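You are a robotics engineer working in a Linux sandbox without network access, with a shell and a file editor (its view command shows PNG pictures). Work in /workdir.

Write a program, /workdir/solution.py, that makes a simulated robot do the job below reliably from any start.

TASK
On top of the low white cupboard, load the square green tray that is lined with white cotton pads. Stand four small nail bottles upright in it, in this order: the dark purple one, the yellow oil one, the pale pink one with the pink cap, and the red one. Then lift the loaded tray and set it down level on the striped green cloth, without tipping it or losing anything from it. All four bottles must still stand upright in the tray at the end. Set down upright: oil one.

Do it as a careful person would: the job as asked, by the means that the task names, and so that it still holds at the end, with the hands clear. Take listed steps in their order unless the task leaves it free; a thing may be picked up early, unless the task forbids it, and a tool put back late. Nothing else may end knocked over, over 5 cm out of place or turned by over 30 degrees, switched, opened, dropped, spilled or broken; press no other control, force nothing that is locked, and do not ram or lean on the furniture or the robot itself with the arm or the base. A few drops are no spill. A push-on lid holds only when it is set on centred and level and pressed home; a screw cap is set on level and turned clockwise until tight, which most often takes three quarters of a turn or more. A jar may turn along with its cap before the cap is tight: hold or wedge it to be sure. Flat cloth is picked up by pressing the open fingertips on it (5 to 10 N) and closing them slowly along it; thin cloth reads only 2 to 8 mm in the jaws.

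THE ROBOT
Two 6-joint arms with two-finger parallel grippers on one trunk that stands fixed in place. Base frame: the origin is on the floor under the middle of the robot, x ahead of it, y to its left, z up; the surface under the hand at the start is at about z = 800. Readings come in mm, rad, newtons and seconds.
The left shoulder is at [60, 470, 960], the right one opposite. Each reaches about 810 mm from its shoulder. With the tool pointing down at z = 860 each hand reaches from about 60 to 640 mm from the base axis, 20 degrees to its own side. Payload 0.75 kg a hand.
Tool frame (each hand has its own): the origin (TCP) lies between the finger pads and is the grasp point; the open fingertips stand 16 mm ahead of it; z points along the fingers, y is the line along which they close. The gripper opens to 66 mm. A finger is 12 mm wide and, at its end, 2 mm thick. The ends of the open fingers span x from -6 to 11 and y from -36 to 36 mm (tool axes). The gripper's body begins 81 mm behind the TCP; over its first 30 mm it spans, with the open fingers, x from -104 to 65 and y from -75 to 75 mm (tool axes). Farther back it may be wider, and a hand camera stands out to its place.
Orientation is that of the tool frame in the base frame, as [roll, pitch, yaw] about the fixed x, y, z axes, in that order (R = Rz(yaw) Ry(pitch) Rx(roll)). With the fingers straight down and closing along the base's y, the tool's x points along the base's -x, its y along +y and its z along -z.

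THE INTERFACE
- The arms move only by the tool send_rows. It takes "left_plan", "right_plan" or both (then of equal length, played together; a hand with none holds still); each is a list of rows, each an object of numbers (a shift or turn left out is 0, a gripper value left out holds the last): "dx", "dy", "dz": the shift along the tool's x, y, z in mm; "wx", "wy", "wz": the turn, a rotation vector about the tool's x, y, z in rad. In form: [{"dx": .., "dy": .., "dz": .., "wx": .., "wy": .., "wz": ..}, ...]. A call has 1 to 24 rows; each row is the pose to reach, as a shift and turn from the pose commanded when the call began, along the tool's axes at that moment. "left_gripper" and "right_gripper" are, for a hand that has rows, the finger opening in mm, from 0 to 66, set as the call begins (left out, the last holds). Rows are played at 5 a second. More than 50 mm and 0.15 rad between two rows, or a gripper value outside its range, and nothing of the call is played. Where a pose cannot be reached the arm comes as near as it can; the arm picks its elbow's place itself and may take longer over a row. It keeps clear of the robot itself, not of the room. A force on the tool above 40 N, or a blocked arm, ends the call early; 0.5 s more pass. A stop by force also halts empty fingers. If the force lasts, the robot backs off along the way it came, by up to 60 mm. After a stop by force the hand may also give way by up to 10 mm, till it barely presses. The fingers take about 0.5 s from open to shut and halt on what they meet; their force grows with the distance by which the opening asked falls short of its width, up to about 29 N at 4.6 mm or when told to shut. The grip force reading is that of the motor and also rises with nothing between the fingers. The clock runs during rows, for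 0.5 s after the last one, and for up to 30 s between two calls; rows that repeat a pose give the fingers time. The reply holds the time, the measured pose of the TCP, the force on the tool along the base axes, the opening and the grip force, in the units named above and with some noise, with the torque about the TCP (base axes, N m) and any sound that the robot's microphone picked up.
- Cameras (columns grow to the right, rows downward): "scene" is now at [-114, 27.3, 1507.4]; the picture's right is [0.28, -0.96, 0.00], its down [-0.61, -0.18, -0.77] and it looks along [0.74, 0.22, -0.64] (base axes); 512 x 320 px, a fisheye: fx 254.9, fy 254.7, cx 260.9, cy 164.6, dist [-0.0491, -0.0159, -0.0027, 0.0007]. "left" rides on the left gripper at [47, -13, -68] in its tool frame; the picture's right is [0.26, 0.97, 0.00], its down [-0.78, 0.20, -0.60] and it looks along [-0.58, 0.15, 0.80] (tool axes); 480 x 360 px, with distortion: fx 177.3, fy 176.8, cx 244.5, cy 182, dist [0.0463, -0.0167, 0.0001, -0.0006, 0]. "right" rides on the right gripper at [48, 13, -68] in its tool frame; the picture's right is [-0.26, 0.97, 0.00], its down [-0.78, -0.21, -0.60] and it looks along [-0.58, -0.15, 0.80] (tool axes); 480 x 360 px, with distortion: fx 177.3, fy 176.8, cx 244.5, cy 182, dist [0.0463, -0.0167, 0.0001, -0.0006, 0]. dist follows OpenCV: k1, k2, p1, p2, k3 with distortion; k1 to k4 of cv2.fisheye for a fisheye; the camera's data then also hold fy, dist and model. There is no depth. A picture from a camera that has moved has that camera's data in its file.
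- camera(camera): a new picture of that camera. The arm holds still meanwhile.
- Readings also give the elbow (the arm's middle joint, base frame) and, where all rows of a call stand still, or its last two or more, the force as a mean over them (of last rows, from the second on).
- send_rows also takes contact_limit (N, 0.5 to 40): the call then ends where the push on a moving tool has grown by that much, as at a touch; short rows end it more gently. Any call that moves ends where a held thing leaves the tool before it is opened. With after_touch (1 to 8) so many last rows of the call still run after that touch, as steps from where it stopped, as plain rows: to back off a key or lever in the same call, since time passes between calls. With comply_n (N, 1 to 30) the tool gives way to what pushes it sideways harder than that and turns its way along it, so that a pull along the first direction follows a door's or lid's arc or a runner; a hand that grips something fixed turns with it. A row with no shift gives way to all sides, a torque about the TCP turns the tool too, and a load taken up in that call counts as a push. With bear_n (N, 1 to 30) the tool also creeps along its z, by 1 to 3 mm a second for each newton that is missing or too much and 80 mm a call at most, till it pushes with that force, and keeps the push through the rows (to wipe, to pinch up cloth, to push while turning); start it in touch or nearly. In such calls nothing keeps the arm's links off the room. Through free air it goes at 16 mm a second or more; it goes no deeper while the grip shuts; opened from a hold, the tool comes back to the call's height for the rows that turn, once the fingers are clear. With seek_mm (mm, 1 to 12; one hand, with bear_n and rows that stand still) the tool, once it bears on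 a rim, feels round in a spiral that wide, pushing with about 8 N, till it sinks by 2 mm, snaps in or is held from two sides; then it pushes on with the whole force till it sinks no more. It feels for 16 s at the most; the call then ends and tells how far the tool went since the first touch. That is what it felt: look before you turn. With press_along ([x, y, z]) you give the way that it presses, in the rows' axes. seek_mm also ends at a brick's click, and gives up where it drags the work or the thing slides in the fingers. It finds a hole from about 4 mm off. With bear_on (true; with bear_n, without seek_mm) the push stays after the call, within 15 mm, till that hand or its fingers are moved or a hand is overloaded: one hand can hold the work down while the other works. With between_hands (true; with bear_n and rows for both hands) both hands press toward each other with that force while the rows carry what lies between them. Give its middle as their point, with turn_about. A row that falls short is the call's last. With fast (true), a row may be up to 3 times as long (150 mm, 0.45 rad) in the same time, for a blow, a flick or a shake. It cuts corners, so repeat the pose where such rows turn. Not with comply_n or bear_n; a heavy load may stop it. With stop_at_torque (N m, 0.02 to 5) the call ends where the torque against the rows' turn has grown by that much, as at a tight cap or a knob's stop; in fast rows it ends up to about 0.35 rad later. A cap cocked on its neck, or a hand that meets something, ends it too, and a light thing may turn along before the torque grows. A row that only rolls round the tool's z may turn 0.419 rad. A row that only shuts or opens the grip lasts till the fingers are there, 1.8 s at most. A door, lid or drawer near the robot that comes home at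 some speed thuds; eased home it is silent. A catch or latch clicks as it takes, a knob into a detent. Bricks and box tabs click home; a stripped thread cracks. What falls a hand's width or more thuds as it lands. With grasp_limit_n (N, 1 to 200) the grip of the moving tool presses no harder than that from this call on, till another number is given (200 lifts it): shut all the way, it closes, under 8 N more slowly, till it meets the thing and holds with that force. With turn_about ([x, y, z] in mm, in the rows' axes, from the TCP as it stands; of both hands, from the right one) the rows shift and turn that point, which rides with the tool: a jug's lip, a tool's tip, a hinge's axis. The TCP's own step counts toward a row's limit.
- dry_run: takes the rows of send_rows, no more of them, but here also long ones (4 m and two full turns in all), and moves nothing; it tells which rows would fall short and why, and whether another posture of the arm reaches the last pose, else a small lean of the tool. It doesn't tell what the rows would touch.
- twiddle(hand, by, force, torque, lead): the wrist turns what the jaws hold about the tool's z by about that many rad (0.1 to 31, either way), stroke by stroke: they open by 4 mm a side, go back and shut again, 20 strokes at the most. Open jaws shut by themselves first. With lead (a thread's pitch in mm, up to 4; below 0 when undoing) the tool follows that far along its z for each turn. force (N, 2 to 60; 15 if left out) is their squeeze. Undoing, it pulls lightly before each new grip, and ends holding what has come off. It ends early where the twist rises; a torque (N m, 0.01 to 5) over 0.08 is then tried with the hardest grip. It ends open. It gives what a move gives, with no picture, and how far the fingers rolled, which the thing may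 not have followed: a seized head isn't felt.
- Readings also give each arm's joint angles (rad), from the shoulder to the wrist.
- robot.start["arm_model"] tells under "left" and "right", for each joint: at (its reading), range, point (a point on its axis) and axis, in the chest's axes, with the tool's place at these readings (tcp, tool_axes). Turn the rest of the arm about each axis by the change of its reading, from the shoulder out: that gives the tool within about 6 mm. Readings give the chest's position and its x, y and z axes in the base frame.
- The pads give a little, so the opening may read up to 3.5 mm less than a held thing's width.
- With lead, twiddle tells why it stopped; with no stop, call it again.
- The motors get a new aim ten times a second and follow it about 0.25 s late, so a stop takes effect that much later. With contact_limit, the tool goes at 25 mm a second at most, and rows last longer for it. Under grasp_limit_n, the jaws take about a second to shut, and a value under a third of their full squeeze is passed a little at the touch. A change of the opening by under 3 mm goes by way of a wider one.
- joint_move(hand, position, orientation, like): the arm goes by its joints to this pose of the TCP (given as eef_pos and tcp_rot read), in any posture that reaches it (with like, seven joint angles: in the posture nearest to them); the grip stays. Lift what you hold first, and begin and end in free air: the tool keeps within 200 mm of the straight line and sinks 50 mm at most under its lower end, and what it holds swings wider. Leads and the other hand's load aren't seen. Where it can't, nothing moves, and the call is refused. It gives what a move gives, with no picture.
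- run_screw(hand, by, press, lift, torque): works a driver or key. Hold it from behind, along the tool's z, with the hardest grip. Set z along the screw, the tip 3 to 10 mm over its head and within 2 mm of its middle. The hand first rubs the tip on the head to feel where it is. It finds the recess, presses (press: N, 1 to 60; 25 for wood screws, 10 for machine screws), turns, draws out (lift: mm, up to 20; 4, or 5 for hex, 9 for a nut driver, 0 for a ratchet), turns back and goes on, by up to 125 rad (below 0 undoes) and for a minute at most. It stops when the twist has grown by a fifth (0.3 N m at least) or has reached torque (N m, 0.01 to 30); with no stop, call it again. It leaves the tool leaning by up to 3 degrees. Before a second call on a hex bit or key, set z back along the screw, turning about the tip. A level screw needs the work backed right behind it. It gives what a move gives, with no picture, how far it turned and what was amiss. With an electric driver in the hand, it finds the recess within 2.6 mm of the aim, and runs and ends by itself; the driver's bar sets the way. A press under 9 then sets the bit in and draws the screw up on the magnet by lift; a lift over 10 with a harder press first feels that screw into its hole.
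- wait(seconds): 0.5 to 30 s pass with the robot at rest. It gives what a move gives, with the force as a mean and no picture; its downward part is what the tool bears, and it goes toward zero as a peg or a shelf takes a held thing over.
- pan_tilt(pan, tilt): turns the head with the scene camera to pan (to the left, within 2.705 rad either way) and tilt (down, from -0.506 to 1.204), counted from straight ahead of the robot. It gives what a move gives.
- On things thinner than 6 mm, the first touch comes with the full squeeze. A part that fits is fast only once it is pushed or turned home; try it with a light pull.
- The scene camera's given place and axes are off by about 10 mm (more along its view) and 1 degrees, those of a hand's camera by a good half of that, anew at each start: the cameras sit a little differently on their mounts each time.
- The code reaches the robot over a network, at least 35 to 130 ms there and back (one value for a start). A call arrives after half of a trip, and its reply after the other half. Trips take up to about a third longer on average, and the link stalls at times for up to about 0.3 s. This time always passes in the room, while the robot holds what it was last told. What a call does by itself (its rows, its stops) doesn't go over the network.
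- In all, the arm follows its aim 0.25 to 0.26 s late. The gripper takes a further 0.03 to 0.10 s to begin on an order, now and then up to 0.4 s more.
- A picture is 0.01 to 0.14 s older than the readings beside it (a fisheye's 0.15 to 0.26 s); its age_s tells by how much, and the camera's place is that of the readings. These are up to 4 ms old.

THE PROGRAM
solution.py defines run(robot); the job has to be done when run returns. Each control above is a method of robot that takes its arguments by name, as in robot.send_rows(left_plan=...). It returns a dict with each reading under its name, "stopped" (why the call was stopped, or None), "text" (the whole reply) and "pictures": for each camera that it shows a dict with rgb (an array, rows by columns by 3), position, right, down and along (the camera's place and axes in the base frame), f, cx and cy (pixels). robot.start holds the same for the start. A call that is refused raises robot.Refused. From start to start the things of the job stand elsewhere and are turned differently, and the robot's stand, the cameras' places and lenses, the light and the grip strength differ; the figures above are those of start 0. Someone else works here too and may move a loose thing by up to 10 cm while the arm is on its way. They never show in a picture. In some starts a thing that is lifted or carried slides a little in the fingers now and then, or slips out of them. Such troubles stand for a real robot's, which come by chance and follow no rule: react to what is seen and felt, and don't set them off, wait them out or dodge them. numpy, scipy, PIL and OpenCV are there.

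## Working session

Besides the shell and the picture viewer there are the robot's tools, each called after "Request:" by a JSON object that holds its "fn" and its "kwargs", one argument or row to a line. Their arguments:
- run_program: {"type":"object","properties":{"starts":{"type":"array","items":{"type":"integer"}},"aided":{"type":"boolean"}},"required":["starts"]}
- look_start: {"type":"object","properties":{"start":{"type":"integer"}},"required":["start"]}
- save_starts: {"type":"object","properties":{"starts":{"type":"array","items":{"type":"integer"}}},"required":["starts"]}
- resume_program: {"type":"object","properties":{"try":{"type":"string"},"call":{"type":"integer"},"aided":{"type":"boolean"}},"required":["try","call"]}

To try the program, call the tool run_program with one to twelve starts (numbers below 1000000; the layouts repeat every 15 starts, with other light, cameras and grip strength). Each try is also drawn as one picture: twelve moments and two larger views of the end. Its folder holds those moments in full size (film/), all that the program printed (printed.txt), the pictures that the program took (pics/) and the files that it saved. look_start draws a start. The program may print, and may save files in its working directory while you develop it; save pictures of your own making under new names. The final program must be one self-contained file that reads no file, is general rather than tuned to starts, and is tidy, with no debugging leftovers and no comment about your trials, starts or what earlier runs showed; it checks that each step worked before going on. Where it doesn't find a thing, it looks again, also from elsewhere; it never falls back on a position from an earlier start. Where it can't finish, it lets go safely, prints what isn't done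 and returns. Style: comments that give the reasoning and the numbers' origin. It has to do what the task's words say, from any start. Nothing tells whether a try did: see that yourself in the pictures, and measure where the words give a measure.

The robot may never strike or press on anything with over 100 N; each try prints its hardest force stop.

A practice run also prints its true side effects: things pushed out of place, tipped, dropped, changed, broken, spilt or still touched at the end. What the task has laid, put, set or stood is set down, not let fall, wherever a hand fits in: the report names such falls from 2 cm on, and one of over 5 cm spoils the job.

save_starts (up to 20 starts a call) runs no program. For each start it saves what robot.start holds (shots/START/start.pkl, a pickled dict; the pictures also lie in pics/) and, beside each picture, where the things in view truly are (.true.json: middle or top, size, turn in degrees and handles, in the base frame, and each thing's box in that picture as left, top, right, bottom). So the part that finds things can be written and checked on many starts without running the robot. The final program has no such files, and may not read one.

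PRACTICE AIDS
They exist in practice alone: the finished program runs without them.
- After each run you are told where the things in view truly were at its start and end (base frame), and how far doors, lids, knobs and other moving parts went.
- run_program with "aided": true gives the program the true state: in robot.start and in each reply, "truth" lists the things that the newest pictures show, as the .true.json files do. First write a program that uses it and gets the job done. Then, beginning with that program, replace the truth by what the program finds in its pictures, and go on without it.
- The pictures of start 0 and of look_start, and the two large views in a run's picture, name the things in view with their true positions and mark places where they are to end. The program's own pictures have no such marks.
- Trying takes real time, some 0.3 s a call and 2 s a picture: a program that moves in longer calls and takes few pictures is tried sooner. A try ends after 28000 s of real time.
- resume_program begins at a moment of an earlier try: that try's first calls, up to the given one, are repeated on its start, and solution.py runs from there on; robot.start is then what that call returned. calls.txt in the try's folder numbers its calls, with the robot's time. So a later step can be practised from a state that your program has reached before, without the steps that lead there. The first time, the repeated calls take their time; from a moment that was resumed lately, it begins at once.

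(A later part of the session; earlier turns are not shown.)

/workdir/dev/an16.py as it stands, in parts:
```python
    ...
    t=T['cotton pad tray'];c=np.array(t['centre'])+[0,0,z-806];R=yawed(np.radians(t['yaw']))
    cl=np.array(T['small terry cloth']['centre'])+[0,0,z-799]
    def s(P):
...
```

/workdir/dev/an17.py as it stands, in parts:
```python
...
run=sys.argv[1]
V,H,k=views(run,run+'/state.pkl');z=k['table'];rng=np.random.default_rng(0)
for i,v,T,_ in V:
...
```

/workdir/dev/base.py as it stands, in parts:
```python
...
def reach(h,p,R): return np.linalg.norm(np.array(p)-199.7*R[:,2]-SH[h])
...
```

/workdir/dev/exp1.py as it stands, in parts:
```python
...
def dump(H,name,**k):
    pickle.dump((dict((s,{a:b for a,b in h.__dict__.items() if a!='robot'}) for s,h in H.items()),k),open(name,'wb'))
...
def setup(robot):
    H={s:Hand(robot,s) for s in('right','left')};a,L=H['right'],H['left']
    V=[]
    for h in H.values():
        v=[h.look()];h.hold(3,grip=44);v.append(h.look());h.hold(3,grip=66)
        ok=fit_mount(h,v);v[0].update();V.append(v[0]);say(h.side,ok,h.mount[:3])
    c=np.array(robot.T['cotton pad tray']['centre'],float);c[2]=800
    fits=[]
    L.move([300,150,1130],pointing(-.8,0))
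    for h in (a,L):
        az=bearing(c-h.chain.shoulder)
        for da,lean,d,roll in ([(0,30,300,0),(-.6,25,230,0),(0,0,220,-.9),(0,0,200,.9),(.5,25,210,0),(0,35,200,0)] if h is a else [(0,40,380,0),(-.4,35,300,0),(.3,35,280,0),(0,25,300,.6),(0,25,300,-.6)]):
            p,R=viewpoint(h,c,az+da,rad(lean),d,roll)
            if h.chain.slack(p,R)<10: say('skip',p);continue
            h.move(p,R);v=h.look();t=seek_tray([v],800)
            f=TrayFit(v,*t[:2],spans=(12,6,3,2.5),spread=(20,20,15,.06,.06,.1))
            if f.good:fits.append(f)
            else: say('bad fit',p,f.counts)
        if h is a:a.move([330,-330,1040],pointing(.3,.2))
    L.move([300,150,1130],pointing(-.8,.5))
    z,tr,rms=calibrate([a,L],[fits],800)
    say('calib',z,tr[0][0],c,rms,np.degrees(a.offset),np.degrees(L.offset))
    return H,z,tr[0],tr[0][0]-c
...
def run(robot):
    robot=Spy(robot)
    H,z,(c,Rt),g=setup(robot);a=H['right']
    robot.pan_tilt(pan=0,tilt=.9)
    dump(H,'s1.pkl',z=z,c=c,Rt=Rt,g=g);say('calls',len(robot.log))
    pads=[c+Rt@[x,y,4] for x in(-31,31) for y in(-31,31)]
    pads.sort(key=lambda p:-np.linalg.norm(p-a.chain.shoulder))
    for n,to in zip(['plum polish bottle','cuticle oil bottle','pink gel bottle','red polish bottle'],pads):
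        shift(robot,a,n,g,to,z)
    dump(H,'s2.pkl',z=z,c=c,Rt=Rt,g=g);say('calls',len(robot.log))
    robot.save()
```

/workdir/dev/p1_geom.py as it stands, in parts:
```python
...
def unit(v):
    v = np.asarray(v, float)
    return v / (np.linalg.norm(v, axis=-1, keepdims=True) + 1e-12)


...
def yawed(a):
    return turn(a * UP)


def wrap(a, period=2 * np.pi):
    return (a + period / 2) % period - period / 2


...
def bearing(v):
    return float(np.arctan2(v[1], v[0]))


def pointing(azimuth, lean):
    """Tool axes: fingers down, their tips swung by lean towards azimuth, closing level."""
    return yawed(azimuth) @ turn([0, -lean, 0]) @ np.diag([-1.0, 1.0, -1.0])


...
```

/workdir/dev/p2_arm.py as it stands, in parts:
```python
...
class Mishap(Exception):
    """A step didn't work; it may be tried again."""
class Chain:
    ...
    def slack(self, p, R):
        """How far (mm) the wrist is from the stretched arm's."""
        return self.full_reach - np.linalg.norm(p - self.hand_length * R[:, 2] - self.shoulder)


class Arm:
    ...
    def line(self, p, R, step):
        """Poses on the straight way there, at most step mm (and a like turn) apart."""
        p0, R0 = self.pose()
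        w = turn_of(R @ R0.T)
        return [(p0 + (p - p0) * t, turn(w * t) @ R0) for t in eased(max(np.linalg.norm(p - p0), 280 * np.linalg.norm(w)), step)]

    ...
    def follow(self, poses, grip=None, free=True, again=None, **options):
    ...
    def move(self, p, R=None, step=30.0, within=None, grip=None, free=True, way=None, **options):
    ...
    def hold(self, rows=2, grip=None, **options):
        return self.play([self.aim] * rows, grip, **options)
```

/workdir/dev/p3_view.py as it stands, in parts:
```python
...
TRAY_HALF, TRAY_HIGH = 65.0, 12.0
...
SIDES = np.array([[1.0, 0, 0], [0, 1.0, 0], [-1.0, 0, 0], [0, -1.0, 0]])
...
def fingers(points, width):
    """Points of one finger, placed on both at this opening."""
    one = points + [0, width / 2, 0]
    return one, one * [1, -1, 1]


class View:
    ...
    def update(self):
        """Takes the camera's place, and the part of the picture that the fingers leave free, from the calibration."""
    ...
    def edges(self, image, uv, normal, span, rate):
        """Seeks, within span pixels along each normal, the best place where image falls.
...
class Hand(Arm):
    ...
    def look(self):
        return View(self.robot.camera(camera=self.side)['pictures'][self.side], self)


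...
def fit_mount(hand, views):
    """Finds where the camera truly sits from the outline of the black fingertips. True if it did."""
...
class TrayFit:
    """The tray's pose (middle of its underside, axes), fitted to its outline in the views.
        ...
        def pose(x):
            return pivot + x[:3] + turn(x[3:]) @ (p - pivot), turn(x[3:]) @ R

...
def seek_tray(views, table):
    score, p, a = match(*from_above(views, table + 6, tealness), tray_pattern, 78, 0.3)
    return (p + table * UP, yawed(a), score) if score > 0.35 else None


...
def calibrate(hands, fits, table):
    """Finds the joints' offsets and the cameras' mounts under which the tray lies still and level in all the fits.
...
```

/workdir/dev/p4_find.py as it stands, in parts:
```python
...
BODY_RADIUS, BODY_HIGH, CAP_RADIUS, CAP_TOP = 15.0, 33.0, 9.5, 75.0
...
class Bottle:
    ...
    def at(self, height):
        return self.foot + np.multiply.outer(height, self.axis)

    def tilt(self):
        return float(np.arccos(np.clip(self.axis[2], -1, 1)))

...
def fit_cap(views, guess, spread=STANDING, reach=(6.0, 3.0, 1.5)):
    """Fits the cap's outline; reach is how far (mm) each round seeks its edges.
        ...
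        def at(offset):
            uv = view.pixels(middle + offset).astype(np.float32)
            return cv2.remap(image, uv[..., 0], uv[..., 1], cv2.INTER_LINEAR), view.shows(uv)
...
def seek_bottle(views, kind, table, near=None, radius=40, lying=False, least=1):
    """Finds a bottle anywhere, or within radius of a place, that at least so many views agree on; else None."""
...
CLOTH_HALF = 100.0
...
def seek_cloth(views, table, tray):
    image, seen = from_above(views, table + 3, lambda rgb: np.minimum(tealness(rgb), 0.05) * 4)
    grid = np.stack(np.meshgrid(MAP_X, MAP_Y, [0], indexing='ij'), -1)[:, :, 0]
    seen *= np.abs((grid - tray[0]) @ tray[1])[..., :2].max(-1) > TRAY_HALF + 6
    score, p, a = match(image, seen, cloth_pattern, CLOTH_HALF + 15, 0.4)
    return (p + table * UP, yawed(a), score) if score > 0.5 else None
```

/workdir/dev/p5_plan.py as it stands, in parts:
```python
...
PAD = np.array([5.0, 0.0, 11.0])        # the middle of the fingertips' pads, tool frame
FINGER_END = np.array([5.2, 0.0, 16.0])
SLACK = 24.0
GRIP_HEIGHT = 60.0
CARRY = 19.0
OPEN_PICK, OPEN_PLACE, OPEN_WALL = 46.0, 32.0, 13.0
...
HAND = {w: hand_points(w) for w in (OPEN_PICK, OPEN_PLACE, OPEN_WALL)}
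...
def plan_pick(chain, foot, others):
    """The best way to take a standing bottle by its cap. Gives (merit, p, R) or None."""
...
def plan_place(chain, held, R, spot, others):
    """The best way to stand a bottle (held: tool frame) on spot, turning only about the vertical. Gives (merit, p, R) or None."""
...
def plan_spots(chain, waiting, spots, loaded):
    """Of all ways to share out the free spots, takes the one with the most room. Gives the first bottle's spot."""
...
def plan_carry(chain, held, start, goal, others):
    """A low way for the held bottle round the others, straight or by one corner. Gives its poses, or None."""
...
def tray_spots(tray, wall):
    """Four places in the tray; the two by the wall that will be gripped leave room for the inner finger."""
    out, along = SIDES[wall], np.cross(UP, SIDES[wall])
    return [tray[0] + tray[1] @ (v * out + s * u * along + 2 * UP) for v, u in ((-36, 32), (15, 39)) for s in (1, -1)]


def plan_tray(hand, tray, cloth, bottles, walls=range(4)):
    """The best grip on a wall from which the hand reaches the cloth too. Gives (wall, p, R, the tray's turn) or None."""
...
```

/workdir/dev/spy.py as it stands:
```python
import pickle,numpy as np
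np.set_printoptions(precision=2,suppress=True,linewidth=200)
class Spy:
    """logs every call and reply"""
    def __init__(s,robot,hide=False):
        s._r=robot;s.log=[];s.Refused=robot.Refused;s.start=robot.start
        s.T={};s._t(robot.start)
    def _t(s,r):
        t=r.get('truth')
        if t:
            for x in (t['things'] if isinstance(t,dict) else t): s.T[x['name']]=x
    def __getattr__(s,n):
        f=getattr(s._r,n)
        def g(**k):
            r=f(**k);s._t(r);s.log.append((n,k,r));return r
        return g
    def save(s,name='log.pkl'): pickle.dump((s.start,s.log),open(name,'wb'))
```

```bash
cd /workdir/dev; cat > p6_job.py <<'E'
from p5_plan import *
#--
ORDER = ['purple', 'oil', 'pink', 'red']
TABLE = 800.0
PARK = np.array([290.0, 190.0, 1125.0])
LOOKOUTS = [(450, -40), (420, -260), (440, 90), (540, -120), (330, -100), (540, 40), (330, 60), (500, -330)]
ROUGH = dict(spans=(12, 6, 3, 2.5), spread=(20, 20, 15, 0.06, 0.06, 0.1))
CLOTH_HIGH, CLOTH_GREEN = 5.0, 1.2
TRAY_LIFT = 32.0


def facing(p, target, roll=0.0):
    d = target - p
    return pointing(bearing(d), np.arctan2(np.hypot(d[0], d[1]), -d[2])) @ yawed(roll)


def apart(a, b):
    return float(np.linalg.norm(np.subtract(a[:2], b[:2])))


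class Job:
    def __init__(self, robot):
        self.hand, self.watcher = Hand(robot, 'right'), Hand(robot, 'left')
        self.table = TABLE
        self.tray = self.cloth = self.wall = None
        self.bottles = {}
        self.ready, self.parked = False, False
        self.stood = 0              # so many bottles stand in the tray in their order
        self.held = self.home = None
        self.pinched = None

    # What is known

    def loaded(self, kind):
        bottle = self.bottles.get(kind)
        return bool(bottle) and bottle.tilt() < 0.15 and np.abs((bottle.foot - self.tray[0]) @ self.tray[1])[:2].max() < TRAY_HALF - 12

    def others(self, kind):
        return [b for k, b in self.bottles.items() if k != kind]

    def off_cloth(self, p):
        """How far p is from the cloth's middle, along the farther of its two axes."""
        return np.abs((p - self.cloth[0]) @ self.cloth[1])[:2].max() if self.cloth else np.inf

    def delivered(self):
        """All four corners of the tray lie on the cloth."""
        return max(self.off_cloth(self.tray[0] + TRAY_HALF * self.tray[1] @ (n + np.cross(UP, n))) for n in SIDES) < CLOTH_HALF

    def take_tray(self, tray):
        """What stands in the tray moves with it."""
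        for kind in list(filter(self.loaded, ORDER)):
            self.bottles[kind] = Bottle(kind, tray[0] + tray[1] @ self.tray[1].T @ (self.bottles[kind].foot - self.tray[0]))
        self.tray = tray

    # Looking

    def park(self):
        if not self.parked:
            self.watcher.move(PARK, facing(PARK, np.r_[LOOKOUTS[0], TABLE]))
            self.parked = True

    def watch(self, target):
        """A picture of target from the left hand, which comes as near as it can."""
        target = np.r_[target[:2], self.table]
        way = unit((PARK - target) * [1, 1, 0])
        for back in range(260, 700, 20):
            p = target + min(back, (PARK - target) @ way) * way + (PARK[2] - self.table) * UP
            if self.watcher.chain.slack(p, facing(p, target)) > 2 * SLACK:
                break
        self.parked = False
        self.watcher.move(p, facing(p, target))
        return self.watcher.look()

    def clear_height(self, R):
        return self.table + CAP_TOP + 26 - (HAND[OPEN_PICK] @ R[2]).min()

    def look_at(self, target, distance=260.0, lean=30, swing=0, roll=0):
        """A picture of target from the right hand, which leans further where it wouldn't reach."""
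        hand, target = self.hand, np.r_[target[:2], self.table]
        for degrees in range(lean, 66, 3):
            R = pointing(bearing(target - hand.chain.shoulder) + np.radians(swing), np.radians(degrees)) @ yawed(np.radians(roll))
            p = target - distance * R[:, 2]
            p[2] = max(p[2], self.clear_height(R))
            if hand.chain.slack(p, R) > 1.5 * SLACK:
                break
        self.park()
        hand.move(p, R, grip=66)
        return hand.look()

    def fit_tray(self, views, p, R, bottles=()):
        on_cloth = self.off_cloth(p) < CLOTH_HALF
        return TrayFit(views, np.r_[p[:2], self.table + CLOTH_HIGH * on_cloth], R, bottles=bottles, ground=CLOTH_GREEN if on_cloth else 1)

    def see_tray(self, views):
        """Takes the tray's place from these views. False if they don't show it."""
        fit = self.fit_tray(views, *self.tray, self.bottles.values())
        for some in [views] + [[v] for v in views if len(views) > 1]:
            found = not fit.sure and seek_tray(some, self.table)
            other = found and self.fit_tray(views, *found[:2])
            if other and other.sure:
                fit = other
        if fit.good:
            by = wrap(bearing(fit.R[:, 0]) - bearing(self.tray[1][:, 0]), np.pi / 2)
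            self.take_tray((np.r_[fit.p[:2], self.table + CLOTH_HIGH * (self.off_cloth(fit.p) < CLOTH_HALF)], yawed(by) @ self.tray[1]))
        return fit.good

    def see_bottle(self, kind, views):
        """Takes the bottle's place from two or more views. False if they don't show it."""
        was = self.bottles.get(kind)
        bottle, agree = fit_cap(views, was, (6, 6, 1.5, 0.05, 0.05)) if was else (None, [])
        if len(agree) < 2 or apart(bottle.foot, was.foot) > 8:
            bottle = seek_bottle(views, kind, self.table, least=2) or seek_bottle(views, kind, self.table, lying=True, least=2)
        if bottle:
            self.bottles[kind] = bottle
        return bool(bottle)

    def see_cloth(self, views):
        found = seek_cloth(views, self.table, self.tray)
        if found:
            self.cloth = found[:2]
        return bool(found)

    def find(self, name, see, views, was, distance):
        """Looks till see(views) has it: where it was, from three sides, and then all over the cupboard."""
        views = list(views)
        places = [(was, swing) for swing in (0, 30, -30) if was is not None] + [(t, 0) for t in LOOKOUTS]
        while not (views and see(views)):
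            if not places:
                raise Mishap('the %s is not to be seen' % name)
            target, swing = places.pop(0)
            views.append(self.look_at(target, distance, 20, swing))

    def find_tray(self, views=()):
        was = self.tray[0]
        self.find('tray', lambda v: self.see_tray(v[-2:]), views, was, 170)
        if apart(self.tray[0], was) > 25:
            self.see_tray([self.look_at(self.tray[0], 170, 20)])

    def find_bottle(self, kind, views=()):
        was = self.bottles.get(kind)
        self.find(kind + ' bottle', lambda v: self.see_bottle(kind, v), views, was and was.foot, 220)

    def find_cloth(self, views=()):
        was = self.cloth and self.cloth[0]
        self.find('cloth', self.see_cloth, views, was, 300)
        if was is not None and apart(self.cloth[0], was) > 25:
            self.see_cloth([self.look_at(self.cloth[0], 300, 20)])

    def survey(self):
        """Finds everything anew."""
        self.park()
        views = [self.watcher.look()] + [self.look_at(self.tray[0], 200, 25, swing) for swing in (-25, 25)]
        self.find_tray(views)
        self.find_cloth()
        for kind in ORDER:
            self.find_bottle(kind, views)
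        self.stood = min([self.stood] + [k for k, kind in enumerate(ORDER) if not self.loaded(kind)])

    # Getting ready

    def get_ready(self):
        hand, watcher = self.hand, self.watcher
        watcher.move([*watcher.pose()[0][:2], PARK[2]])
        self.park()
        for arm in (hand, watcher):
            for attempt in range(4):
                views = []
                for width in (44, 66):
                    arm.hold(3, grip=width)
                    views.append(arm.look())
                if fit_mount(arm, views):
                    break
                arm.move(arm.pose()[0], arm.pose()[1] @ yawed(0.4))
            else:
                raise Mishap('the %s camera does not show its fingers' % arm.side)
        views = [watcher.look()]
        for target in LOOKOUTS:
            views.append(self.look_at(target))
            found = seek_tray(views[-1:], TABLE) or seek_tray(views, TABLE)
            if found:
                break
        else:
            raise Mishap('the tray is not to be seen')
        views, fits, target = views[:1], [], found[0]
        for how in [(260, 30, 0, 0), (190, 25, -35, 0), (160, 0, 0, -50), (135, 0, 0, 50), (160, 25, 30, 0), (170, 42, 0, 0), (300, 10, -20, 0)]:
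            views.append(self.look_at(target, *how))
        views += [self.look_at(t) for t in LOOKOUTS[2::-2]] + [self.look_at(LOOKOUTS[1])]
        self.parked = False
        for p, roll in [(PARK + [90, -110, 0], 0.6), (PARK + [10, -160, 0], -0.6), (PARK + [70, -60, 0], -0.3)]:
            watcher.move(p, facing(p, target, roll))
            views.append(watcher.look())
        self.park()
        for view in views:
            found = seek_tray([view], TABLE)
            fit = found and apart(found[0], target) < 70 and TrayFit([view], *found[:2], **ROUGH)
            if fit and fit.good:
                fits.append(fit)
        if sum(f.edges[0][0].hand is hand for f in fits) < 5:
            raise Mishap('too few pictures show the tray')
        self.tray, miss = calibrate([hand, watcher], fits, TABLE)
        self.miss=miss;self.nf=len(fits)
        if miss > 2.0:
            raise Mishap('the pictures of the tray disagree')
        self.table = self.tray[0][2]
        for view in views:
            view.update()
        for kind in ORDER:
            self.find_bottle(kind, views)
        self.find_cloth(views)
        self.wall = self.wall_grip([])[0]
        self.ready = True

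    # The bottles

    def hover(self, p, R):
        """Over and a little behind the grasp p, R, where the camera shows the whole bottle."""
        p = p + 45 * UP - 30 * unit(np.cross(R[:, 1], UP))
        return np.r_[p[:2], max(p[2], self.clear_height(R))], R

    def cap_grip(self, kind):
        plan = plan_pick(self.hand.chain, self.bottles[kind].foot, self.others(kind))
        if plan is None:
            raise Mishap('the %s bottle is out of reach' % kind)
        return plan[1:]

    def pick(self, kind):
        """Takes the bottle by its cap."""
        hand = self.hand
        for _ in range(4):
            was = self.bottles[kind]
            if was.tilt() > 0.3:
                raise Mishap('the %s bottle lies' % kind)
            hand.move(*self.hover(*self.cap_grip(kind)), grip=OPEN_PICK)
            view = hand.look()
            bottle, agree = fit_cap([view], was)
            if agree and apart(bottle.foot, was.foot) < 8:
                break
            bottle = seek_bottle([view], kind, self.table, was.foot)
            if bottle:
                self.bottles[kind] = bottle
            else:
                self.find_bottle(kind, [view, self.watcher.look()])
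        else:
            raise Mishap('the %s bottle does not stay where it is' % kind)
        self.bottles[kind] = bottle
        p, R = self.cap_grip(kind)
        hand.move(p, R, step=12)
        for _ in range(4):
            bottle, agree = fit_cap([hand.look()], bottle, (6, 6, 1.5, 0.01, 0.01))
            if not agree:
                raise Mishap('the %s bottle is not between the fingers' % kind)
            self.bottles[kind] = bottle
            p = bottle.at(GRIP_HEIGHT) - R @ PAD
            if (np.abs((p - hand.pose()[0]) @ R) < [2.5, 1.0, 2.5]).all():
                break
            hand.move(p, R, step=6)
        hand.hold(4, grip=0)
        if not self.holds_cap():
            raise Mishap('the fingers missed the %s bottle' % kind)
        p, R = hand.pose()
        self.held, self.home = Bottle(kind, (bottle.foot - p) @ R * [1, 0, 1], bottle.axis @ R * [1, 0, 1]), bottle.foot

    def holds_cap(self):
        return 12 < self.hand.width < 22

    def in_hand(self):
        """Sees where the bottle now sits in the fingers. Gives the view."""
        held, (p, R) = self.held, self.hand.pose()
        if not self.holds_cap():
            raise Mishap('the %s bottle has slipped out' % held.kind)
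        view = self.hand.look()
        bottle, agree = fit_cap([view], Bottle(held.kind, p + R @ held.foot, R @ held.axis), (1, 1, 5, 0.08, 0.08), (8.0, 4.0, 2.5, 1.5))
        if agree:
            self.held = Bottle(held.kind, (bottle.foot - p) @ R, bottle.axis @ R)
        return view

    def choose_spot(self):
        """The held bottle's place in the tray, in the tray's frame."""
        spots = tray_spots(self.tray, self.wall)
        placed = [self.bottles[k] for k in ORDER if k != self.held.kind and self.loaded(k)]
        for bottle in placed:
            spots.pop(int(np.argmin([apart(s, bottle.foot) for s in spots])))
        waiting = [b for b in map(self.bottles.get, ORDER) if b not in placed]
        return (plan_spots(self.hand.chain, waiting, spots, placed) - self.tray[0]) @ self.tray[1]

    def standing_on(self, spot):
        """The hand's pose at which the held bottle stands on spot."""
        plan = plan_place(self.hand.chain, self.held, self.hand.pose()[1], spot, self.others(self.held.kind))
        if plan is None:
            raise Mishap('the place for the %s bottle is out of reach' % self.held.kind)
        return plan[1:]

    def carry(self, spot):
        """Brings the held bottle over spot: low and round the others, and over them only where there is no such way."""
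        hand = self.hand
        p, R = self.standing_on(spot)
        over = np.r_[p[:2], p[2] - spot[2] + self.table + CARRY]
        way = plan_carry(hand.chain, self.held, hand.pose(), (over, R), self.others(self.held.kind))
        if way is None:
            hand.move(hand.pose()[0] + (CAP_TOP - 8) * UP, step=10, within=4)
            hand.move(over + (CAP_TOP - 8) * UP, R, step=12, within=2)
        hand.move(over, R, step=8, way=way)

    def set_down(self, spot):
        hand, kind = self.hand, self.held.kind
        p, R = self.standing_on(spot)
        hand.move(p + 9 * UP, R, step=6, within=2)
        hand.move(p - 1.0 * UP, R, step=4, free=False)
        if hand.pose()[0][2] > p[2] + 2:
            hand.move(p - 3.0 * UP, R, step=4, free=False)
        hand.hold(4, grip=OPEN_PLACE)
        self.held, self.bottles[kind] = None, Bottle(kind, spot)
        p, R = hand.pose()
        hand.follow(hand.line(p + 30 * UP, R, 10) + [self.hover(p, R)])

    def load(self, kind):
        hand = self.hand
        self.pick(kind)
        hand.move(hand.pose()[0] + CARRY * UP, step=6, within=3)
        self.see_tray([self.in_hand(), self.watcher.look()])
        place = self.choose_spot()
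        for _ in range(4):
            spot = self.tray[0] + self.tray[1] @ place
            self.carry(spot)
            if not self.see_tray([self.in_hand(), self.watcher.look()]):
                raise Mishap('the tray is not under the %s bottle' % kind)
            if apart(spot, self.tray[0] + self.tray[1] @ place) < 6:
                break
        else:
            raise Mishap('the tray does not stay where it is')
        spot = self.tray[0] + self.tray[1] @ place
        self.set_down(spot)
        view = hand.look()
        bottle, agree = fit_cap([view], self.bottles[kind], (6, 6, 1.5, 0.03, 0.03))
        if agree:
            self.bottles[kind] = bottle
        else:
            self.find_bottle(kind, [view, self.watcher.look()])
        if not self.loaded(kind):
            raise Mishap('the %s bottle does not stand in the tray' % kind)
        self.stood += 1

    # The tray

    def wall_grip(self, bottles):
        plan = plan_tray(self.hand, self.tray, self.cloth, bottles)
        if plan is None:
            raise Mishap('the tray or the cloth is out of reach')
        return plan

    def pinch(self):
        """Takes the tray by a wall."""
        hand = self.hand
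        _, p, R, _ = self.wall_grip(list(self.bottles.values()))
        was = self.tray[0]
        self.watch(was)
        hand.move(p + 105 * UP, R, grip=OPEN_WALL, within=2)
        hand.move(p + 60 * UP, R, step=10, within=2)
        if not self.see_tray([hand.look(), self.watcher.look()]) or apart(was, self.tray[0]) > 5:
            raise Mishap('the tray is not under the hand')
        hand.move(p + 18 * UP, R, step=10, within=1.2)
        hand.move(p + 4 * UP, R, step=5, free=False)
        hand.hold(3, grip=6)
        hand.move(p - 3 * UP, R, step=3, free=False)
        if hand.pose()[0][2] > p[2] + 2:
            hand.move(p - 6 * UP, R, step=3, free=False)
        if hand.pose()[0][2] > p[2] + 5:
            raise Mishap('the fingers do not get down beside the wall')
        hand.hold(5, grip=0)
        p, R = hand.pose()
        self.pinched = (self.tray[0] - p) @ R, R.T @ self.tray[1]

    def tray_in_hand(self):
        """Sees how the tray now hangs in the fingers."""
        p, R = self.hand.pose()
        tray = p + R @ self.pinched[0], R @ self.pinched[1]
        self.hand.look()
        fit = TrayFit([self.watcher.look()], *tray, spread=(2, 2, 3, 0.1, 0.1, 0.05), pivot=p + R @ FINGER_END,
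                      ground=CLOTH_GREEN if self.off_cloth(tray[0]) < CLOTH_HALF + TRAY_HALF else 1)
        return fit

    def carry_tray(self):
        hand = self.hand
        self.survey()
        if self.stood < len(ORDER):
            return
        by = self.wall_grip(list(self.bottles.values()))[3]
        self.pinch()
        p, R = hand.pose()
        hand.move(p + TRAY_LIFT * UP, R, step=5, free=False, within=4)
        self.tray_in_hand()
        goal = self.cloth[0] + CLOTH_HIGH * UP + yawed(by) @ (p - self.tray[0])
        hand.move(goal + (TRAY_LIFT - CLOTH_HIGH) * UP, yawed(by) @ R, step=10, free=False)
        self.watch(self.cloth[0])
        self.tray_in_hand()
        hand.move(goal - 1 * UP, yawed(by) @ R, step=4, free=False)
        self.tray_in_hand()
        self.let_tray_go()
        self.survey()

    def let_tray_go(self):
        p, R = self.hand.pose()
        self.take_tray((p + R @ self.pinched[0], yawed(bearing(R @ self.pinched[1][:, 0]))))
        self.pinched = None
        self.hand.hold(4, grip=OPEN_WALL - 3)
        self.hand.move(p + 110 * UP, step=10)

    # The whole

    def free_hand(self):
        """After a mishap: puts down what the hand still holds, and takes it up out of the way."""
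        hand = self.hand
        if self.held and self.holds_cap():
            self.carry(self.home)
            self.set_down(self.home)
        if self.pinched:
            p, R = hand.pose()
            middle = p + R @ self.pinched[0]
            hand.move(p + (self.table + CLOTH_HIGH * (self.off_cloth(middle) < CLOTH_HALF) - middle[2]) * UP, step=4, free=False)
            self.let_tray_go()
        if self.held:
            p, R = hand.pose()
            self.bottles[self.held.kind] = Bottle(self.held.kind, np.r_[(p + R @ self.held.foot)[:2], self.table])
            hand.hold(3, grip=OPEN_PLACE)
            self.held = None
        p, R = hand.pose()
        if p[2] < self.clear_height(R):
            hand.move(np.r_[p[:2], self.clear_height(R)], step=10)

    def finished(self):
        return self.ready and self.stood == len(ORDER) and self.delivered()

    def do(self):
        upset = False
        mishaps = 0
        while mishaps < 4:
            try:
                if upset:
                    self.free_hand()
                    if self.ready:
                        self.survey()
                    upset = False
                if self.finished():
                    return True
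                if not self.ready:
                    self.get_ready()
                elif self.stood < len(ORDER):
                    self.load(ORDER[self.stood])
                else:
                    self.carry_tray()
            except Mishap as mishap:
                print('Trying again: %s.' % mishap)
                upset, mishaps = True, mishaps + 1
        return False
E
sed -i 's/^CARRY = 19.0/CARRY = 22.0/' p5_plan.py
cat > tracer.py <<'E'
"""dev wrapper: prints what Job does next to the truth"""
from p6_job import *
import p6_job,pickle,traceback
from spy import Spy
N=dict(purple='plum polish bottle',oil='cuticle oil bottle',pink='pink gel bottle',red='red polish bottle',tray='cotton pad tray',cloth='small terry cloth')
def f(x):
    if isinstance(x,np.ndarray): return '('+','.join('%.1f'%v for v in x)+')'
    return '%.1f'%x if isinstance(x,(float,np.floating)) else str(x)
LOG=open('trace.txt','w')
def say(*a): LOG.write(' '.join(map(f,a))+'\n');LOG.flush()
def foot(t,k):
    return np.array(t['centre'])-[0,0,23 if k in ORDER else 6 if k=='tray' else 3]
def snap(job):
    return pickle.dumps(({h.side:{k:v for k,v in h.__dict__.items() if k not in('robot','reply')} for h in(job.hand,job.watcher)},{k:v for k,v in job.__dict__.items() if k not in('hand','watcher') and not callable(v)}))
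def restore(job,robot,path,call):
    S=pickle.load(open(path,'rb'));H,k=pickle.loads(S[call])
    for h in(job.hand,job.watcher):h.__dict__.update(H[h.side])
    job.__dict__.update(k)
def run(robot,resume=None,todo=None):
    robot=Spy(robot);T=robot.T;S={}
    if resume:
        robot.start=pickle.load(open(f'/workdir/runs/{resume[0]}/log.pkl','rb'))[0]
    job=Job(robot)
    if resume: restore(job,robot,f'/workdir/runs/{resume[0]}/snaps.pkl',resume[1])
    def tr(k):
        t=T.get(N[k]);return '' if not t else f"true {f(foot(t,k))} tilt {t.get('tilt')} yaw {t.get('yaw')}"
    def wrapm(name,after):
        m=getattr(job,name,None)
        if m is None:return
        def g(*a,**k):
            try:r=m(*a,**k)
            except Mishap as e:
                if not hasattr(e,'said'):say(len(robot.log),name,'MISHAP',str(e)[:200]);e.said=1
                raise
            S[len(robot.log)]=snap(job)
            if after:say(len(robot.log),'%.0fs'%job.hand.reply['clock'],name,*after(r,*a))
            return r
        setattr(job,name,g)
    def err(k,p): return p-foot(T[N[k]],k)-(job.table-800)*UP if N[k] in T else p
    def world():
        h=job.held;p,R=job.hand.pose();b=Bottle(h.kind,p+R@h.foot,R@h.axis);return [h.kind,'tool',h.foot,'err',err(h.kind,b.foot),'tilt',np.degrees(b.tilt()),tr(h.kind),'w',job.hand.width]
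    def every():return ['tray',err('tray',job.tray[0]),'cloth',err('cloth',job.cloth[0])]+[err(k,job.bottles[k].foot) for k in ORDER]
    wrapm('get_ready',lambda r:['miss',job.miss,job.nf,'z',job.table]+every()+[np.degrees(job.hand.offset)])
    wrapm('survey',lambda r:every()+[job.stood,job.delivered(),tr('tray')])
    wrapm('pick',lambda r,k:world());wrapm('in_hand',lambda r:world())
    wrapm('load',lambda r,k:[k,'in tray',(job.bottles[k].foot-job.tray[0])@job.tray[1],'err',err(k,job.bottles[k].foot),tr(k),'tray',err('tray',job.tray[0]),tr('tray')])
    wrapm('pinch',lambda r,*a:['tip',job.hand.pose()[0]+job.hand.pose()[1]@FINGER_END-job.table*UP,job.hand.width,job.hand.force,tr('tray')])
    wrapm('tray_in_hand',lambda r,*a:['tip',job.hand.pose()[0]+job.hand.pose()[1]@FINGER_END-job.table*UP,job.hand.width,tr('tray'),[T[N[k]]['tilt'] for k in ORDER if N[k] in T]]+([r.good,err('tray',r.p),np.degrees(np.cross(UP,r.R[:,2]))] if r else []))
    wrapm('free_hand',lambda r:[]);wrapm('carry_tray',None);wrapm('set_down',None);wrapm('carry',None);wrapm('right_up',lambda r,k:[k,tr(k)])
    try: say('RESULT',todo(job) if todo else job.do())
    except Exception as e:
        say(traceback.format_exc());print(repr(e))
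    for i,(n,a,r) in enumerate(robot.log):
        if r.get('stopped'):say('STOP',i+1,r['stopped'][:150])
    open('state.pkl','wb').write(snap(job));pickle.dump(S,open('snaps.pkl','wb'))
    robot.save()
E
grep -n "def load" -A14 exp1.py; python -c "import tracer"; rm -f trace.txt
```

```text
13:def load(robot,name):
14-    d,k=pickle.load(open(name,'rb'));H={}
15-    for s in d:
16-        h=Hand.__new__(Hand);h.__dict__.update(d[s]);h.robot=robot;H[s]=h
17-    return H,k
18-def tinfo(robot,n):
19-    t=robot.T[n];return np.array(t['centre']),t.get('tilt'),t.get('yaw')
20-def setup(robot):
21-    H={s:Hand(robot,s) for s in('right','left')};a,L=H['right'],H['left']
22-    V=[]
23-    for h in H.values():
24-        v=[h.look()];h.hold(3,grip=44);v.append(h.look());h.hold(3,grip=66)
25-        ok=fit_mount(h,v);v[0].update();V.append(v[0]);say(h.side,ok,h.mount[:3])
26-    c=np.array(robot.T['cotton pad tray']['centre'],float);c[2]=800
27-    fits=[]
```

Request:
{"fn": "run_program", "kwargs": {
  "starts": [2,3],
  "aided": true
}}

```text
start 2: the program ran to its end; ended at 303 s after 166 calls; force stops 0; side effects: none; picture: runs/013_start2/film.png
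truly, at the start (base frame, mm): plum polish bottle middle [545.0, -90.0, 823.0], turned -90.0 degrees; pad tray top [411.0, -8.0, 804.0], turned -90.0 degrees; cuticle oil bottle middle [545.0, 10.0, 823.0], turned -90.0 degrees; pink gel bottle middle [500.0, 100.0, 823.0], turned -90.0 degrees; red polish bottle middle [390.0, 110.0, 823.0], turned -90.0 degrees; cotton pad tray middle [411.0, -8.0, 806.0], turned -90.0 degrees; small terry cloth middle [427.0, -252.0, 803.0], its own corners [[328.0, -148.0, 803.0], [322.0, -346.0, 803.0], [521.0, -352.0, 803.0], [527.0, -155.0, 803.0]], 100% lying open; spray bottle trigger middle [363.0, 310.0, 1025.0], turned to -0.0 degrees (shut 0.0, open 20.0); red polish brush middle [390.0, 110.0, 841.0], turned -90.0 degrees; spray bottle middle [400.0, 310.0, 935.0], turned 0.0 degrees; cotton pad middle [386.0, -41.0, 802.0], its own corners [[360.0, -13.0, 802.0], [361.0, -64.0, 802.0], [411.0, -70.0, 802.0], [410.0, -19.0, 802.0]], 100% lying open; pink gel brush middle [500.0, 100.0, 841.0], turned -90.0 degrees; cotton pad middle [385.0, 18.0, 802.0], its own corners [[361.0, 48.0, 802.0], [359.0, -2.0, 802.0], [409.0, -11.0, 802.0], [410.0, 39.0, 802.0]], 100% lying open; cotton pad middle [446.0, -41.0, 802.0], its own corners [[417.0, -15.0, 802.0], [423.0, -65.0, 802.0], [474.0, -66.0, 802.0], [468.0, -16.0, 802.0]], 100% lying open; plum polish brush middle [545.0, -90.0, 841.0], turned -90.0 degrees; cotton pad middle [445.0, 19.0, 802.0], its own corners [[418.0, 46.0, 802.0], [422.0, -4.0, 802.0], [472.0, -8.0, 802.0], [469.0, 43.0, 802.0]], 100% lying open
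truly, at the end (base frame, mm): plum polish bottle middle [398.0, -210.0, 830.0], turned -70.0 degrees; pad tray top [428.0, -246.0, 809.0], turned -90.0 degrees; cuticle oil bottle middle [391.0, -261.0, 830.0], turned -80.0 degrees; pink gel bottle middle [468.0, -258.0, 830.0], turned -79.0 degrees; red polish bottle middle [461.0, -209.0, 830.0], turned -69.0 degrees; cotton pad tray middle [428.0, -246.0, 811.0], turned -90.0 degrees; small terry cloth middle [428.0, -252.0, 803.0], its own corners [[328.0, -148.0, 803.0], [322.0, -346.0, 803.0], [521.0, -352.0, 803.0], [527.0, -155.0, 803.0]], 100% lying open; cuticle oil brush middle [391.0, -261.0, 848.0], turned -80.0 degrees; plum polish brush middle [398.0, -210.0, 848.0], turned -70.0 degrees; pink gel brush middle [468.0, -258.0, 848.0], turned -79.0 degrees; red polish brush middle [461.0, -209.0, 848.0], turned -69.0 degrees; spray bottle middle [400.0, 310.0, 935.0], turned 0.0 degrees; cotton pad middle [403.0, -281.0, 807.0], its own corners [[377.0, -253.0, 807.0], [378.0, -303.0, 807.0], [428.0, -307.0, 807.0], [426.0, -258.0, 807.0]], 100% lying open; cotton pad middle [402.0, -220.0, 807.0], its own corners [[378.0, -190.0, 807.0], [376.0, -240.0, 807.0], [426.0, -249.0, 807.0], [428.0, -199.0, 807.0]], 100% lying open; cotton pad middle [464.0, -279.0, 808.0], its own corners [[435.0, -253.0, 807.0], [442.0, -303.0, 807.0], [491.0, -303.0, 814.0], [486.0, -254.0, 807.0]], 100% lying open; cotton pad middle [463.0, -219.0, 807.0], its own corners [[435.0, -192.0, 807.0], [439.0, -242.0, 807.0], [490.0, -246.0, 807.0], [486.0, -195.0, 807.0]], 100% lying open
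truly, parts that move: spray bottle trigger turns from 0 (shut) to 20 (open) degrees: -0 at the start, -0 to -0 on the way, -0 at the end; body lotion pump bottle pump slides from 0 (shut) to 13 (open) mm: -0 at the start, -0 to -0 on the way, -0 at the end

start 3: the program ran to its end; ended at 290 s after 167 calls; force stops 0; side effects: none; picture: runs/013_start3/film.png
truly, at the start (base frame, mm): plum polish bottle middle [545.0, -90.0, 823.0], turned -90.0 degrees; pad tray top [415.0, -26.0, 804.0], turned -54.0 degrees; cuticle oil bottle middle [545.0, 10.0, 823.0], turned -90.0 degrees; pink gel bottle middle [500.0, 100.0, 823.0], turned -90.0 degrees; red polish bottle middle [390.0, 110.0, 823.0], turned -90.0 degrees; cotton pad tray middle [415.0, -26.0, 806.0], turned -54.0 degrees; small terry cloth middle [427.0, -252.0, 803.0], its own corners [[328.0, -148.0, 803.0], [322.0, -346.0, 803.0], [521.0, -352.0, 803.0], [527.0, -155.0, 803.0]], 100% lying open; spray bottle trigger middle [363.0, 310.0, 1025.0], turned to -0.0 degrees (shut 0.0, open 20.0); red polish brush middle [390.0, 110.0, 841.0], turned -90.0 degrees; spray bottle middle [400.0, 310.0, 935.0], turned 0.0 degrees; pink gel brush middle [500.0, 100.0, 841.0], turned -90.0 degrees; cotton pad middle [427.0, 16.0, 802.0], its own corners [[389.0, 22.0, 802.0], [421.0, -17.0, 802.0], [465.0, 10.0, 802.0], [433.0, 49.0, 802.0]], 100% lying open; cotton pad middle [379.0, -20.0, 802.0], its own corners [[342.0, -10.0, 802.0], [369.0, -51.0, 802.0], [415.0, -30.0, 802.0], [387.0, 12.0, 802.0]], 100% lying open; cotton pad middle [414.0, -68.0, 802.0], its own corners [[376.0, -60.0, 802.0], [406.0, -100.0, 802.0], [451.0, -76.0, 802.0], [421.0, -36.0, 802.0]],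 100% lying open; lid middle [620.0, 190.0, 927.0], turned -90.0 degrees; cuticle oil brush middle [545.0, 10.0, 841.0], turned -90.0 degrees
truly, at the end (base frame, mm): plum polish bottle middle [421.0, -286.0, 831.0], turned -105.0 degrees; pad tray top [430.0, -247.0, 809.0], turned -79.0 degrees; cuticle oil bottle middle [471.0, -271.0, 830.0], turned -113.0 degrees; pink gel bottle middle [407.0, -210.0, 831.0], turned -111.0 degrees; red polish bottle middle [459.0, -208.0, 830.0], turned -138.0 degrees; cotton pad tray middle [430.0, -247.0, 811.0], turned -79.0 degrees; small terry cloth middle [428.0, -252.0, 803.0], its own corners [[328.0, -148.0, 803.0], [322.0, -346.0, 803.0], [521.0, -352.0, 803.0], [527.0, -155.0, 803.0]], 100% lying open; plum polish brush middle [421.0, -286.0, 848.0], turned -105.0 degrees; pink gel brush middle [407.0, -210.0, 848.0], turned -111.0 degrees; cuticle oil brush middle [471.0, -271.0, 848.0], turned -113.0 degrees; red polish brush middle [459.0, -208.0, 848.0], turned -138.0 degrees; spray bottle middle [400.0, 310.0, 935.0], turned 0.0 degrees; cotton pad middle [410.0, -284.0, 807.0], its own corners [[379.0, -261.0, 807.0], [389.0, -310.0, 807.0], [440.0, -308.0, 807.0], [430.0, -258.0, 807.0]], 100% lying open; cotton pad middle [399.0, -225.0, 807.0], its own corners [[370.0, -200.0, 807.0], [377.0, -250.0, 807.0], [428.0, -250.0, 807.0], [421.0, -200.0, 807.0]], 100% lying open; cotton pad middle [469.0, -273.0, 807.0], its own corners [[436.0, -252.0, 807.0], [451.0, -301.0, 807.0], [501.0, -293.0, 807.0], [486.0, -245.0, 807.0]], 100% lying open; cotton pad middle [458.0, -214.0, 807.0], its own corners [[426.0, -192.0, 807.0], [439.0, -241.0, 807.0], [489.0, -236.0, 807.0], [477.0, -187.0, 807.0]], 100%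 lying open
truly, parts that move: spray bottle trigger turns from 0 (shut) to 20 (open) degrees: -0 at the start, -0 to -0 on the way, -0 at the end; body lotion pump bottle pump slides from 0 (shut) to 13 (open) mm: -0 at the start, -0 to -0 on the way, -0 at the end
```

```bash
cd /workdir/runs; cat 013_start2/trace.txt; grep -v "in_hand [poi r]*[a-z]* tool" 013_start3/trace.txt
```

```text
44 63s get_ready miss 0.5 14 z 807.3 tray (4.8,2.0,0.0) cloth (5.0,3.0,0.0) (5.7,1.3,-0.1) (6.5,2.2,-0.0) (4.8,3.6,1.9) (5.0,3.4,-0.3) (-1.1,-1.1,0.1,2.9,-0.5,-1.2)
49 105s pick purple tool (25.0,-0.0,67.5) err (3.5,1.1,0.7) tilt 0.3 true (545.0,-90.0,800.0) tilt 1 yaw -90.0 w 16.9
52 110s in_hand purple tool (24.8,-1.3,67.1) err (3.9,-0.2,0.9) tilt 0.4 true (545.0,-88.0,822.0) tilt 1 yaw -90.0 w 16.9
56 118s in_hand purple tool (25.7,-1.3,67.4) err (4.1,-0.4,-0.9) tilt 1.2 true (378.0,31.0,821.0) tilt 1 yaw -71.0 w 16.9
62 127s load purple in tray (-30.4,37.6,1.1) err (5.4,1.8,-0.9) true (380.0,29.0,802.0) tilt 0 yaw -70.0 tray (5.0,1.3,0.0) true (411.0,-8.0,800.0) tilt 0 yaw -90.0
67 136s pick oil tool (40.2,-0.0,58.4) err (4.1,-0.2,1.2) tilt 0.2 true (545.0,10.0,800.0) tilt 0 yaw -90.0 w 17.3
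71 142s in_hand oil tool (40.1,0.0,58.1) err (3.6,-0.8,1.2) tilt 0.5 true (545.0,10.0,824.0) tilt 0 yaw -90.0 w 17.3
75 150s in_hand oil tool (40.2,-0.5,58.0) err (4.2,-0.3,-1.6) tilt 0.6 true (375.0,-23.0,823.0) tilt 0 yaw -80.0 w 17.3
81 159s load oil in tray (-39.1,-13.3,0.5) err (4.7,0.9,-1.5) true (373.0,-21.0,802.0) tilt 0 yaw -80.0 tray (5.6,1.5,0.0) true (411.0,-8.0,800.0) tilt 0 yaw -90.0
92 173s pick pink tool (50.4,0.0,52.8) err (5.8,1.4,-0.8) tilt 0.2 true (500.0,100.0,800.0) tilt 1 yaw -90.0 w 16.9
94 176s in_hand pink tool (51.5,0.6,50.6) err (3.9,-0.6,-0.4) tilt 2.1 true (500.0,101.0,821.0) tilt 1 yaw -90.0 w 16.9
97 181s in_hand pink tool (51.8,-1.6,50.4) err (5.4,-0.3,-2.2) tilt 2.4 true (452.0,-23.0,823.0) tilt 2 yaw -79.0 w 16.9
104 192s load pink in tray (36.7,-11.9,2.3) err (3.3,1.1,0.3) true (450.0,-19.0,802.0) tilt 0 yaw -79.0 tray (5.5,1.7,0.0) true (411.0,-8.0,800.0) tilt 0 yaw -90.0
111 202s pick red tool (38.0,-0.0,62.6) err (5.0,0.3,0.4) tilt 0.4 true (390.0,110.0,800.0) tilt 1 yaw -90.0 w 16.7
113 205s in_hand red tool (38.3,0.1,62.5) err (4.9,-0.4,0.6) tilt 0.2 true (390.0,109.0,820.0) tilt 1 yaw -90.0 w 16.7
116 209s in_hand red tool (39.0,-0.1,62.3) err (4.6,-0.3,0.5) tilt 0.5 true (444.0,29.0,822.0) tilt 1 yaw -68.0 w 16.7
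122 219s load red in tray (31.8,38.3,1.1) err (5.3,2.0,-0.9) true (443.0,30.0,802.0) tilt 0 yaw -68.0 tray (6.0,1.4,0.0) true (411.0,-8.0,800.0) tilt 0 yaw -90.0
129 232s survey tray (4.6,1.8,0.0) cloth (5.0,3.0,0.0) (5.3,2.4,-1.5) (5.1,2.1,-1.6) (6.4,2.8,-0.6) (5.9,2.9,-0.6) 4 False true (411.0,-8.0,800.0) tilt 0 yaw -90.0
143 258s pinch tip (413.7,-67.6,3.5) 0.4 (1.0,1.7,0.1) true (411.0,-5.0,800.0) tilt 0 yaw -90.0
147 264s tray_in_hand tip (412.9,-68.4,32.1) 0.4 true (411.0,-6.0,827.0) tilt 1 yaw -90.0 [1, 1, 2, 1] True (5.6,0.4,-1.9) (-1.4,-0.7,0.0)
153 274s tray_in_hand tip (427.4,-309.2,33.4) 0.4 true (427.0,-246.0,831.0) tilt 1 yaw -90.0 [1, 1, 1, 1] True (9.5,-2.3,-1.3) (-2.5,1.4,0.0)
156 282s tray_in_hand tip (430.0,-308.4,6.7) 0.4 true (428.0,-246.0,805.0) tilt 1 yaw -90.0 [1, 1, 1, 1] True (9.7,-0.6,1.1) (-0.4,0.4,0.0)
166 303s survey tray (3.5,0.8,0.0) cloth (4.0,3.0,0.0) (4.4,1.5,-2.1) (3.7,1.5,-3.4) (5.0,2.0,-1.1) (5.5,2.9,-1.4) 4 True true (428.0,-246.0,805.0) tilt 0 yaw -90.0
RESULT True
44 61s get_ready miss 0.8 14 z 804.5 tray (4.6,-0.9,0.0) cloth (5.0,0.0,0.0) (4.3,-1.8,0.9) (5.1,-1.4,1.2) (3.4,-1.1,2.4) (4.1,-0.3,0.3) (0.2,-1.0,0.3,-0.5,-1.0,-1.5)
49 102s pick purple tool (25.0,-0.0,69.6) err (2.6,-0.2,1.1) tilt 0.4 true (545.0,-90.0,801.0) tilt 1 yaw -90.0 w 16.5
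61 121s load purple in tray (-15.4,-37.0,1.7) err (3.8,-2.2,-0.3) true (425.0,-64.0,802.0) tilt 0 yaw -81.0 tray (4.8,-1.2,0.0) true (415.0,-26.0,800.0) tilt 0 yaw -54.0
73 135s pick oil tool (38.4,-0.0,60.6) err (2.2,-0.3,1.7) tilt 0.4 true (545.0,10.0,800.0) tilt 1 yaw -90.0 w 17.1
84 152s load oil in tray (37.5,-31.2,1.9) err (3.5,-1.4,-0.1) true (465.0,-29.0,802.0) tilt 0 yaw -87.0 tray (4.8,-1.3,0.0) true (415.0,-26.0,800.0) tilt 0 yaw -54.0
91 162s pick pink tool (50.1,-0.0,50.2) err (2.9,-1.7,0.6) tilt 0.2 true (500.0,101.0,800.0) tilt 0 yaw -90.0 w 17.1
104 182s load pink in tray (-16.2,40.3,1.9) err (3.2,-2.4,-0.1) true (380.0,-2.0,802.0) tilt 0 yaw -87.0 tray (4.9,-1.8,0.0) true (415.0,-26.0,800.0) tilt 0 yaw -54.0
111 191s pick red tool (32.1,0.0,61.6) err (4.4,-2.2,0.3) tilt 0.4 true (390.0,110.0,800.0) tilt 1 yaw -90.0 w 17.1
122 207s load red in tray (37.2,33.3,1.3) err (3.9,-1.2,-0.7) true (427.0,22.0,802.0) tilt 0 yaw -113.0 tray (5.3,-2.0,0.0) true (415.0,-26.0,800.0) tilt 0 yaw -54.0
129 218s survey tray (4.7,-0.7,0.0) cloth (5.0,0.0,0.0) (5.2,-1.4,0.2) (4.8,-1.0,0.7) (5.4,-0.7,-0.2) (4.8,-0.7,0.3) 4 False true (415.0,-26.0,800.0) tilt 0 yaw -54.0
144 246s pinch tip (369.7,-61.6,3.0) 0.3 (5.5,8.5,1.3) true (418.0,-23.0,800.0) tilt 0 yaw -54.0
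147 250s tray_in_hand tip (368.6,-63.0,32.1) 0.3 true (417.0,-25.0,828.0) tilt 1 yaw -54.0 [1, 1, 1, 1] True (4.7,-2.9,-1.8) (-0.3,0.4,0.0)
153 258s tray_in_hand tip (371.0,-259.4,33.2) 0.6 true (430.0,-247.0,822.0) tilt 4 yaw -79.0 [5, 5, 5, 5] True (3.4,-3.1,0.2) (-0.5,4.7,0.0)
156 265s tray_in_hand tip (371.5,-258.8,9.6) 0.3 true (431.0,-246.0,805.0) tilt 1 yaw -79.0 [2, 1, 1, 2] True (3.6,-2.5,0.0) (0.6,-1.0,0.0)
167 290s survey tray (4.5,-0.8,0.0) cloth (4.0,3.0,0.0) (3.6,-0.7,-2.2) (4.2,-0.7,-0.3) (3.7,-1.0,-1.9) (4.7,-0.9,-0.2) 4 True true (430.0,-247.0,805.0) tilt 0 yaw -79.0
RESULT True
```

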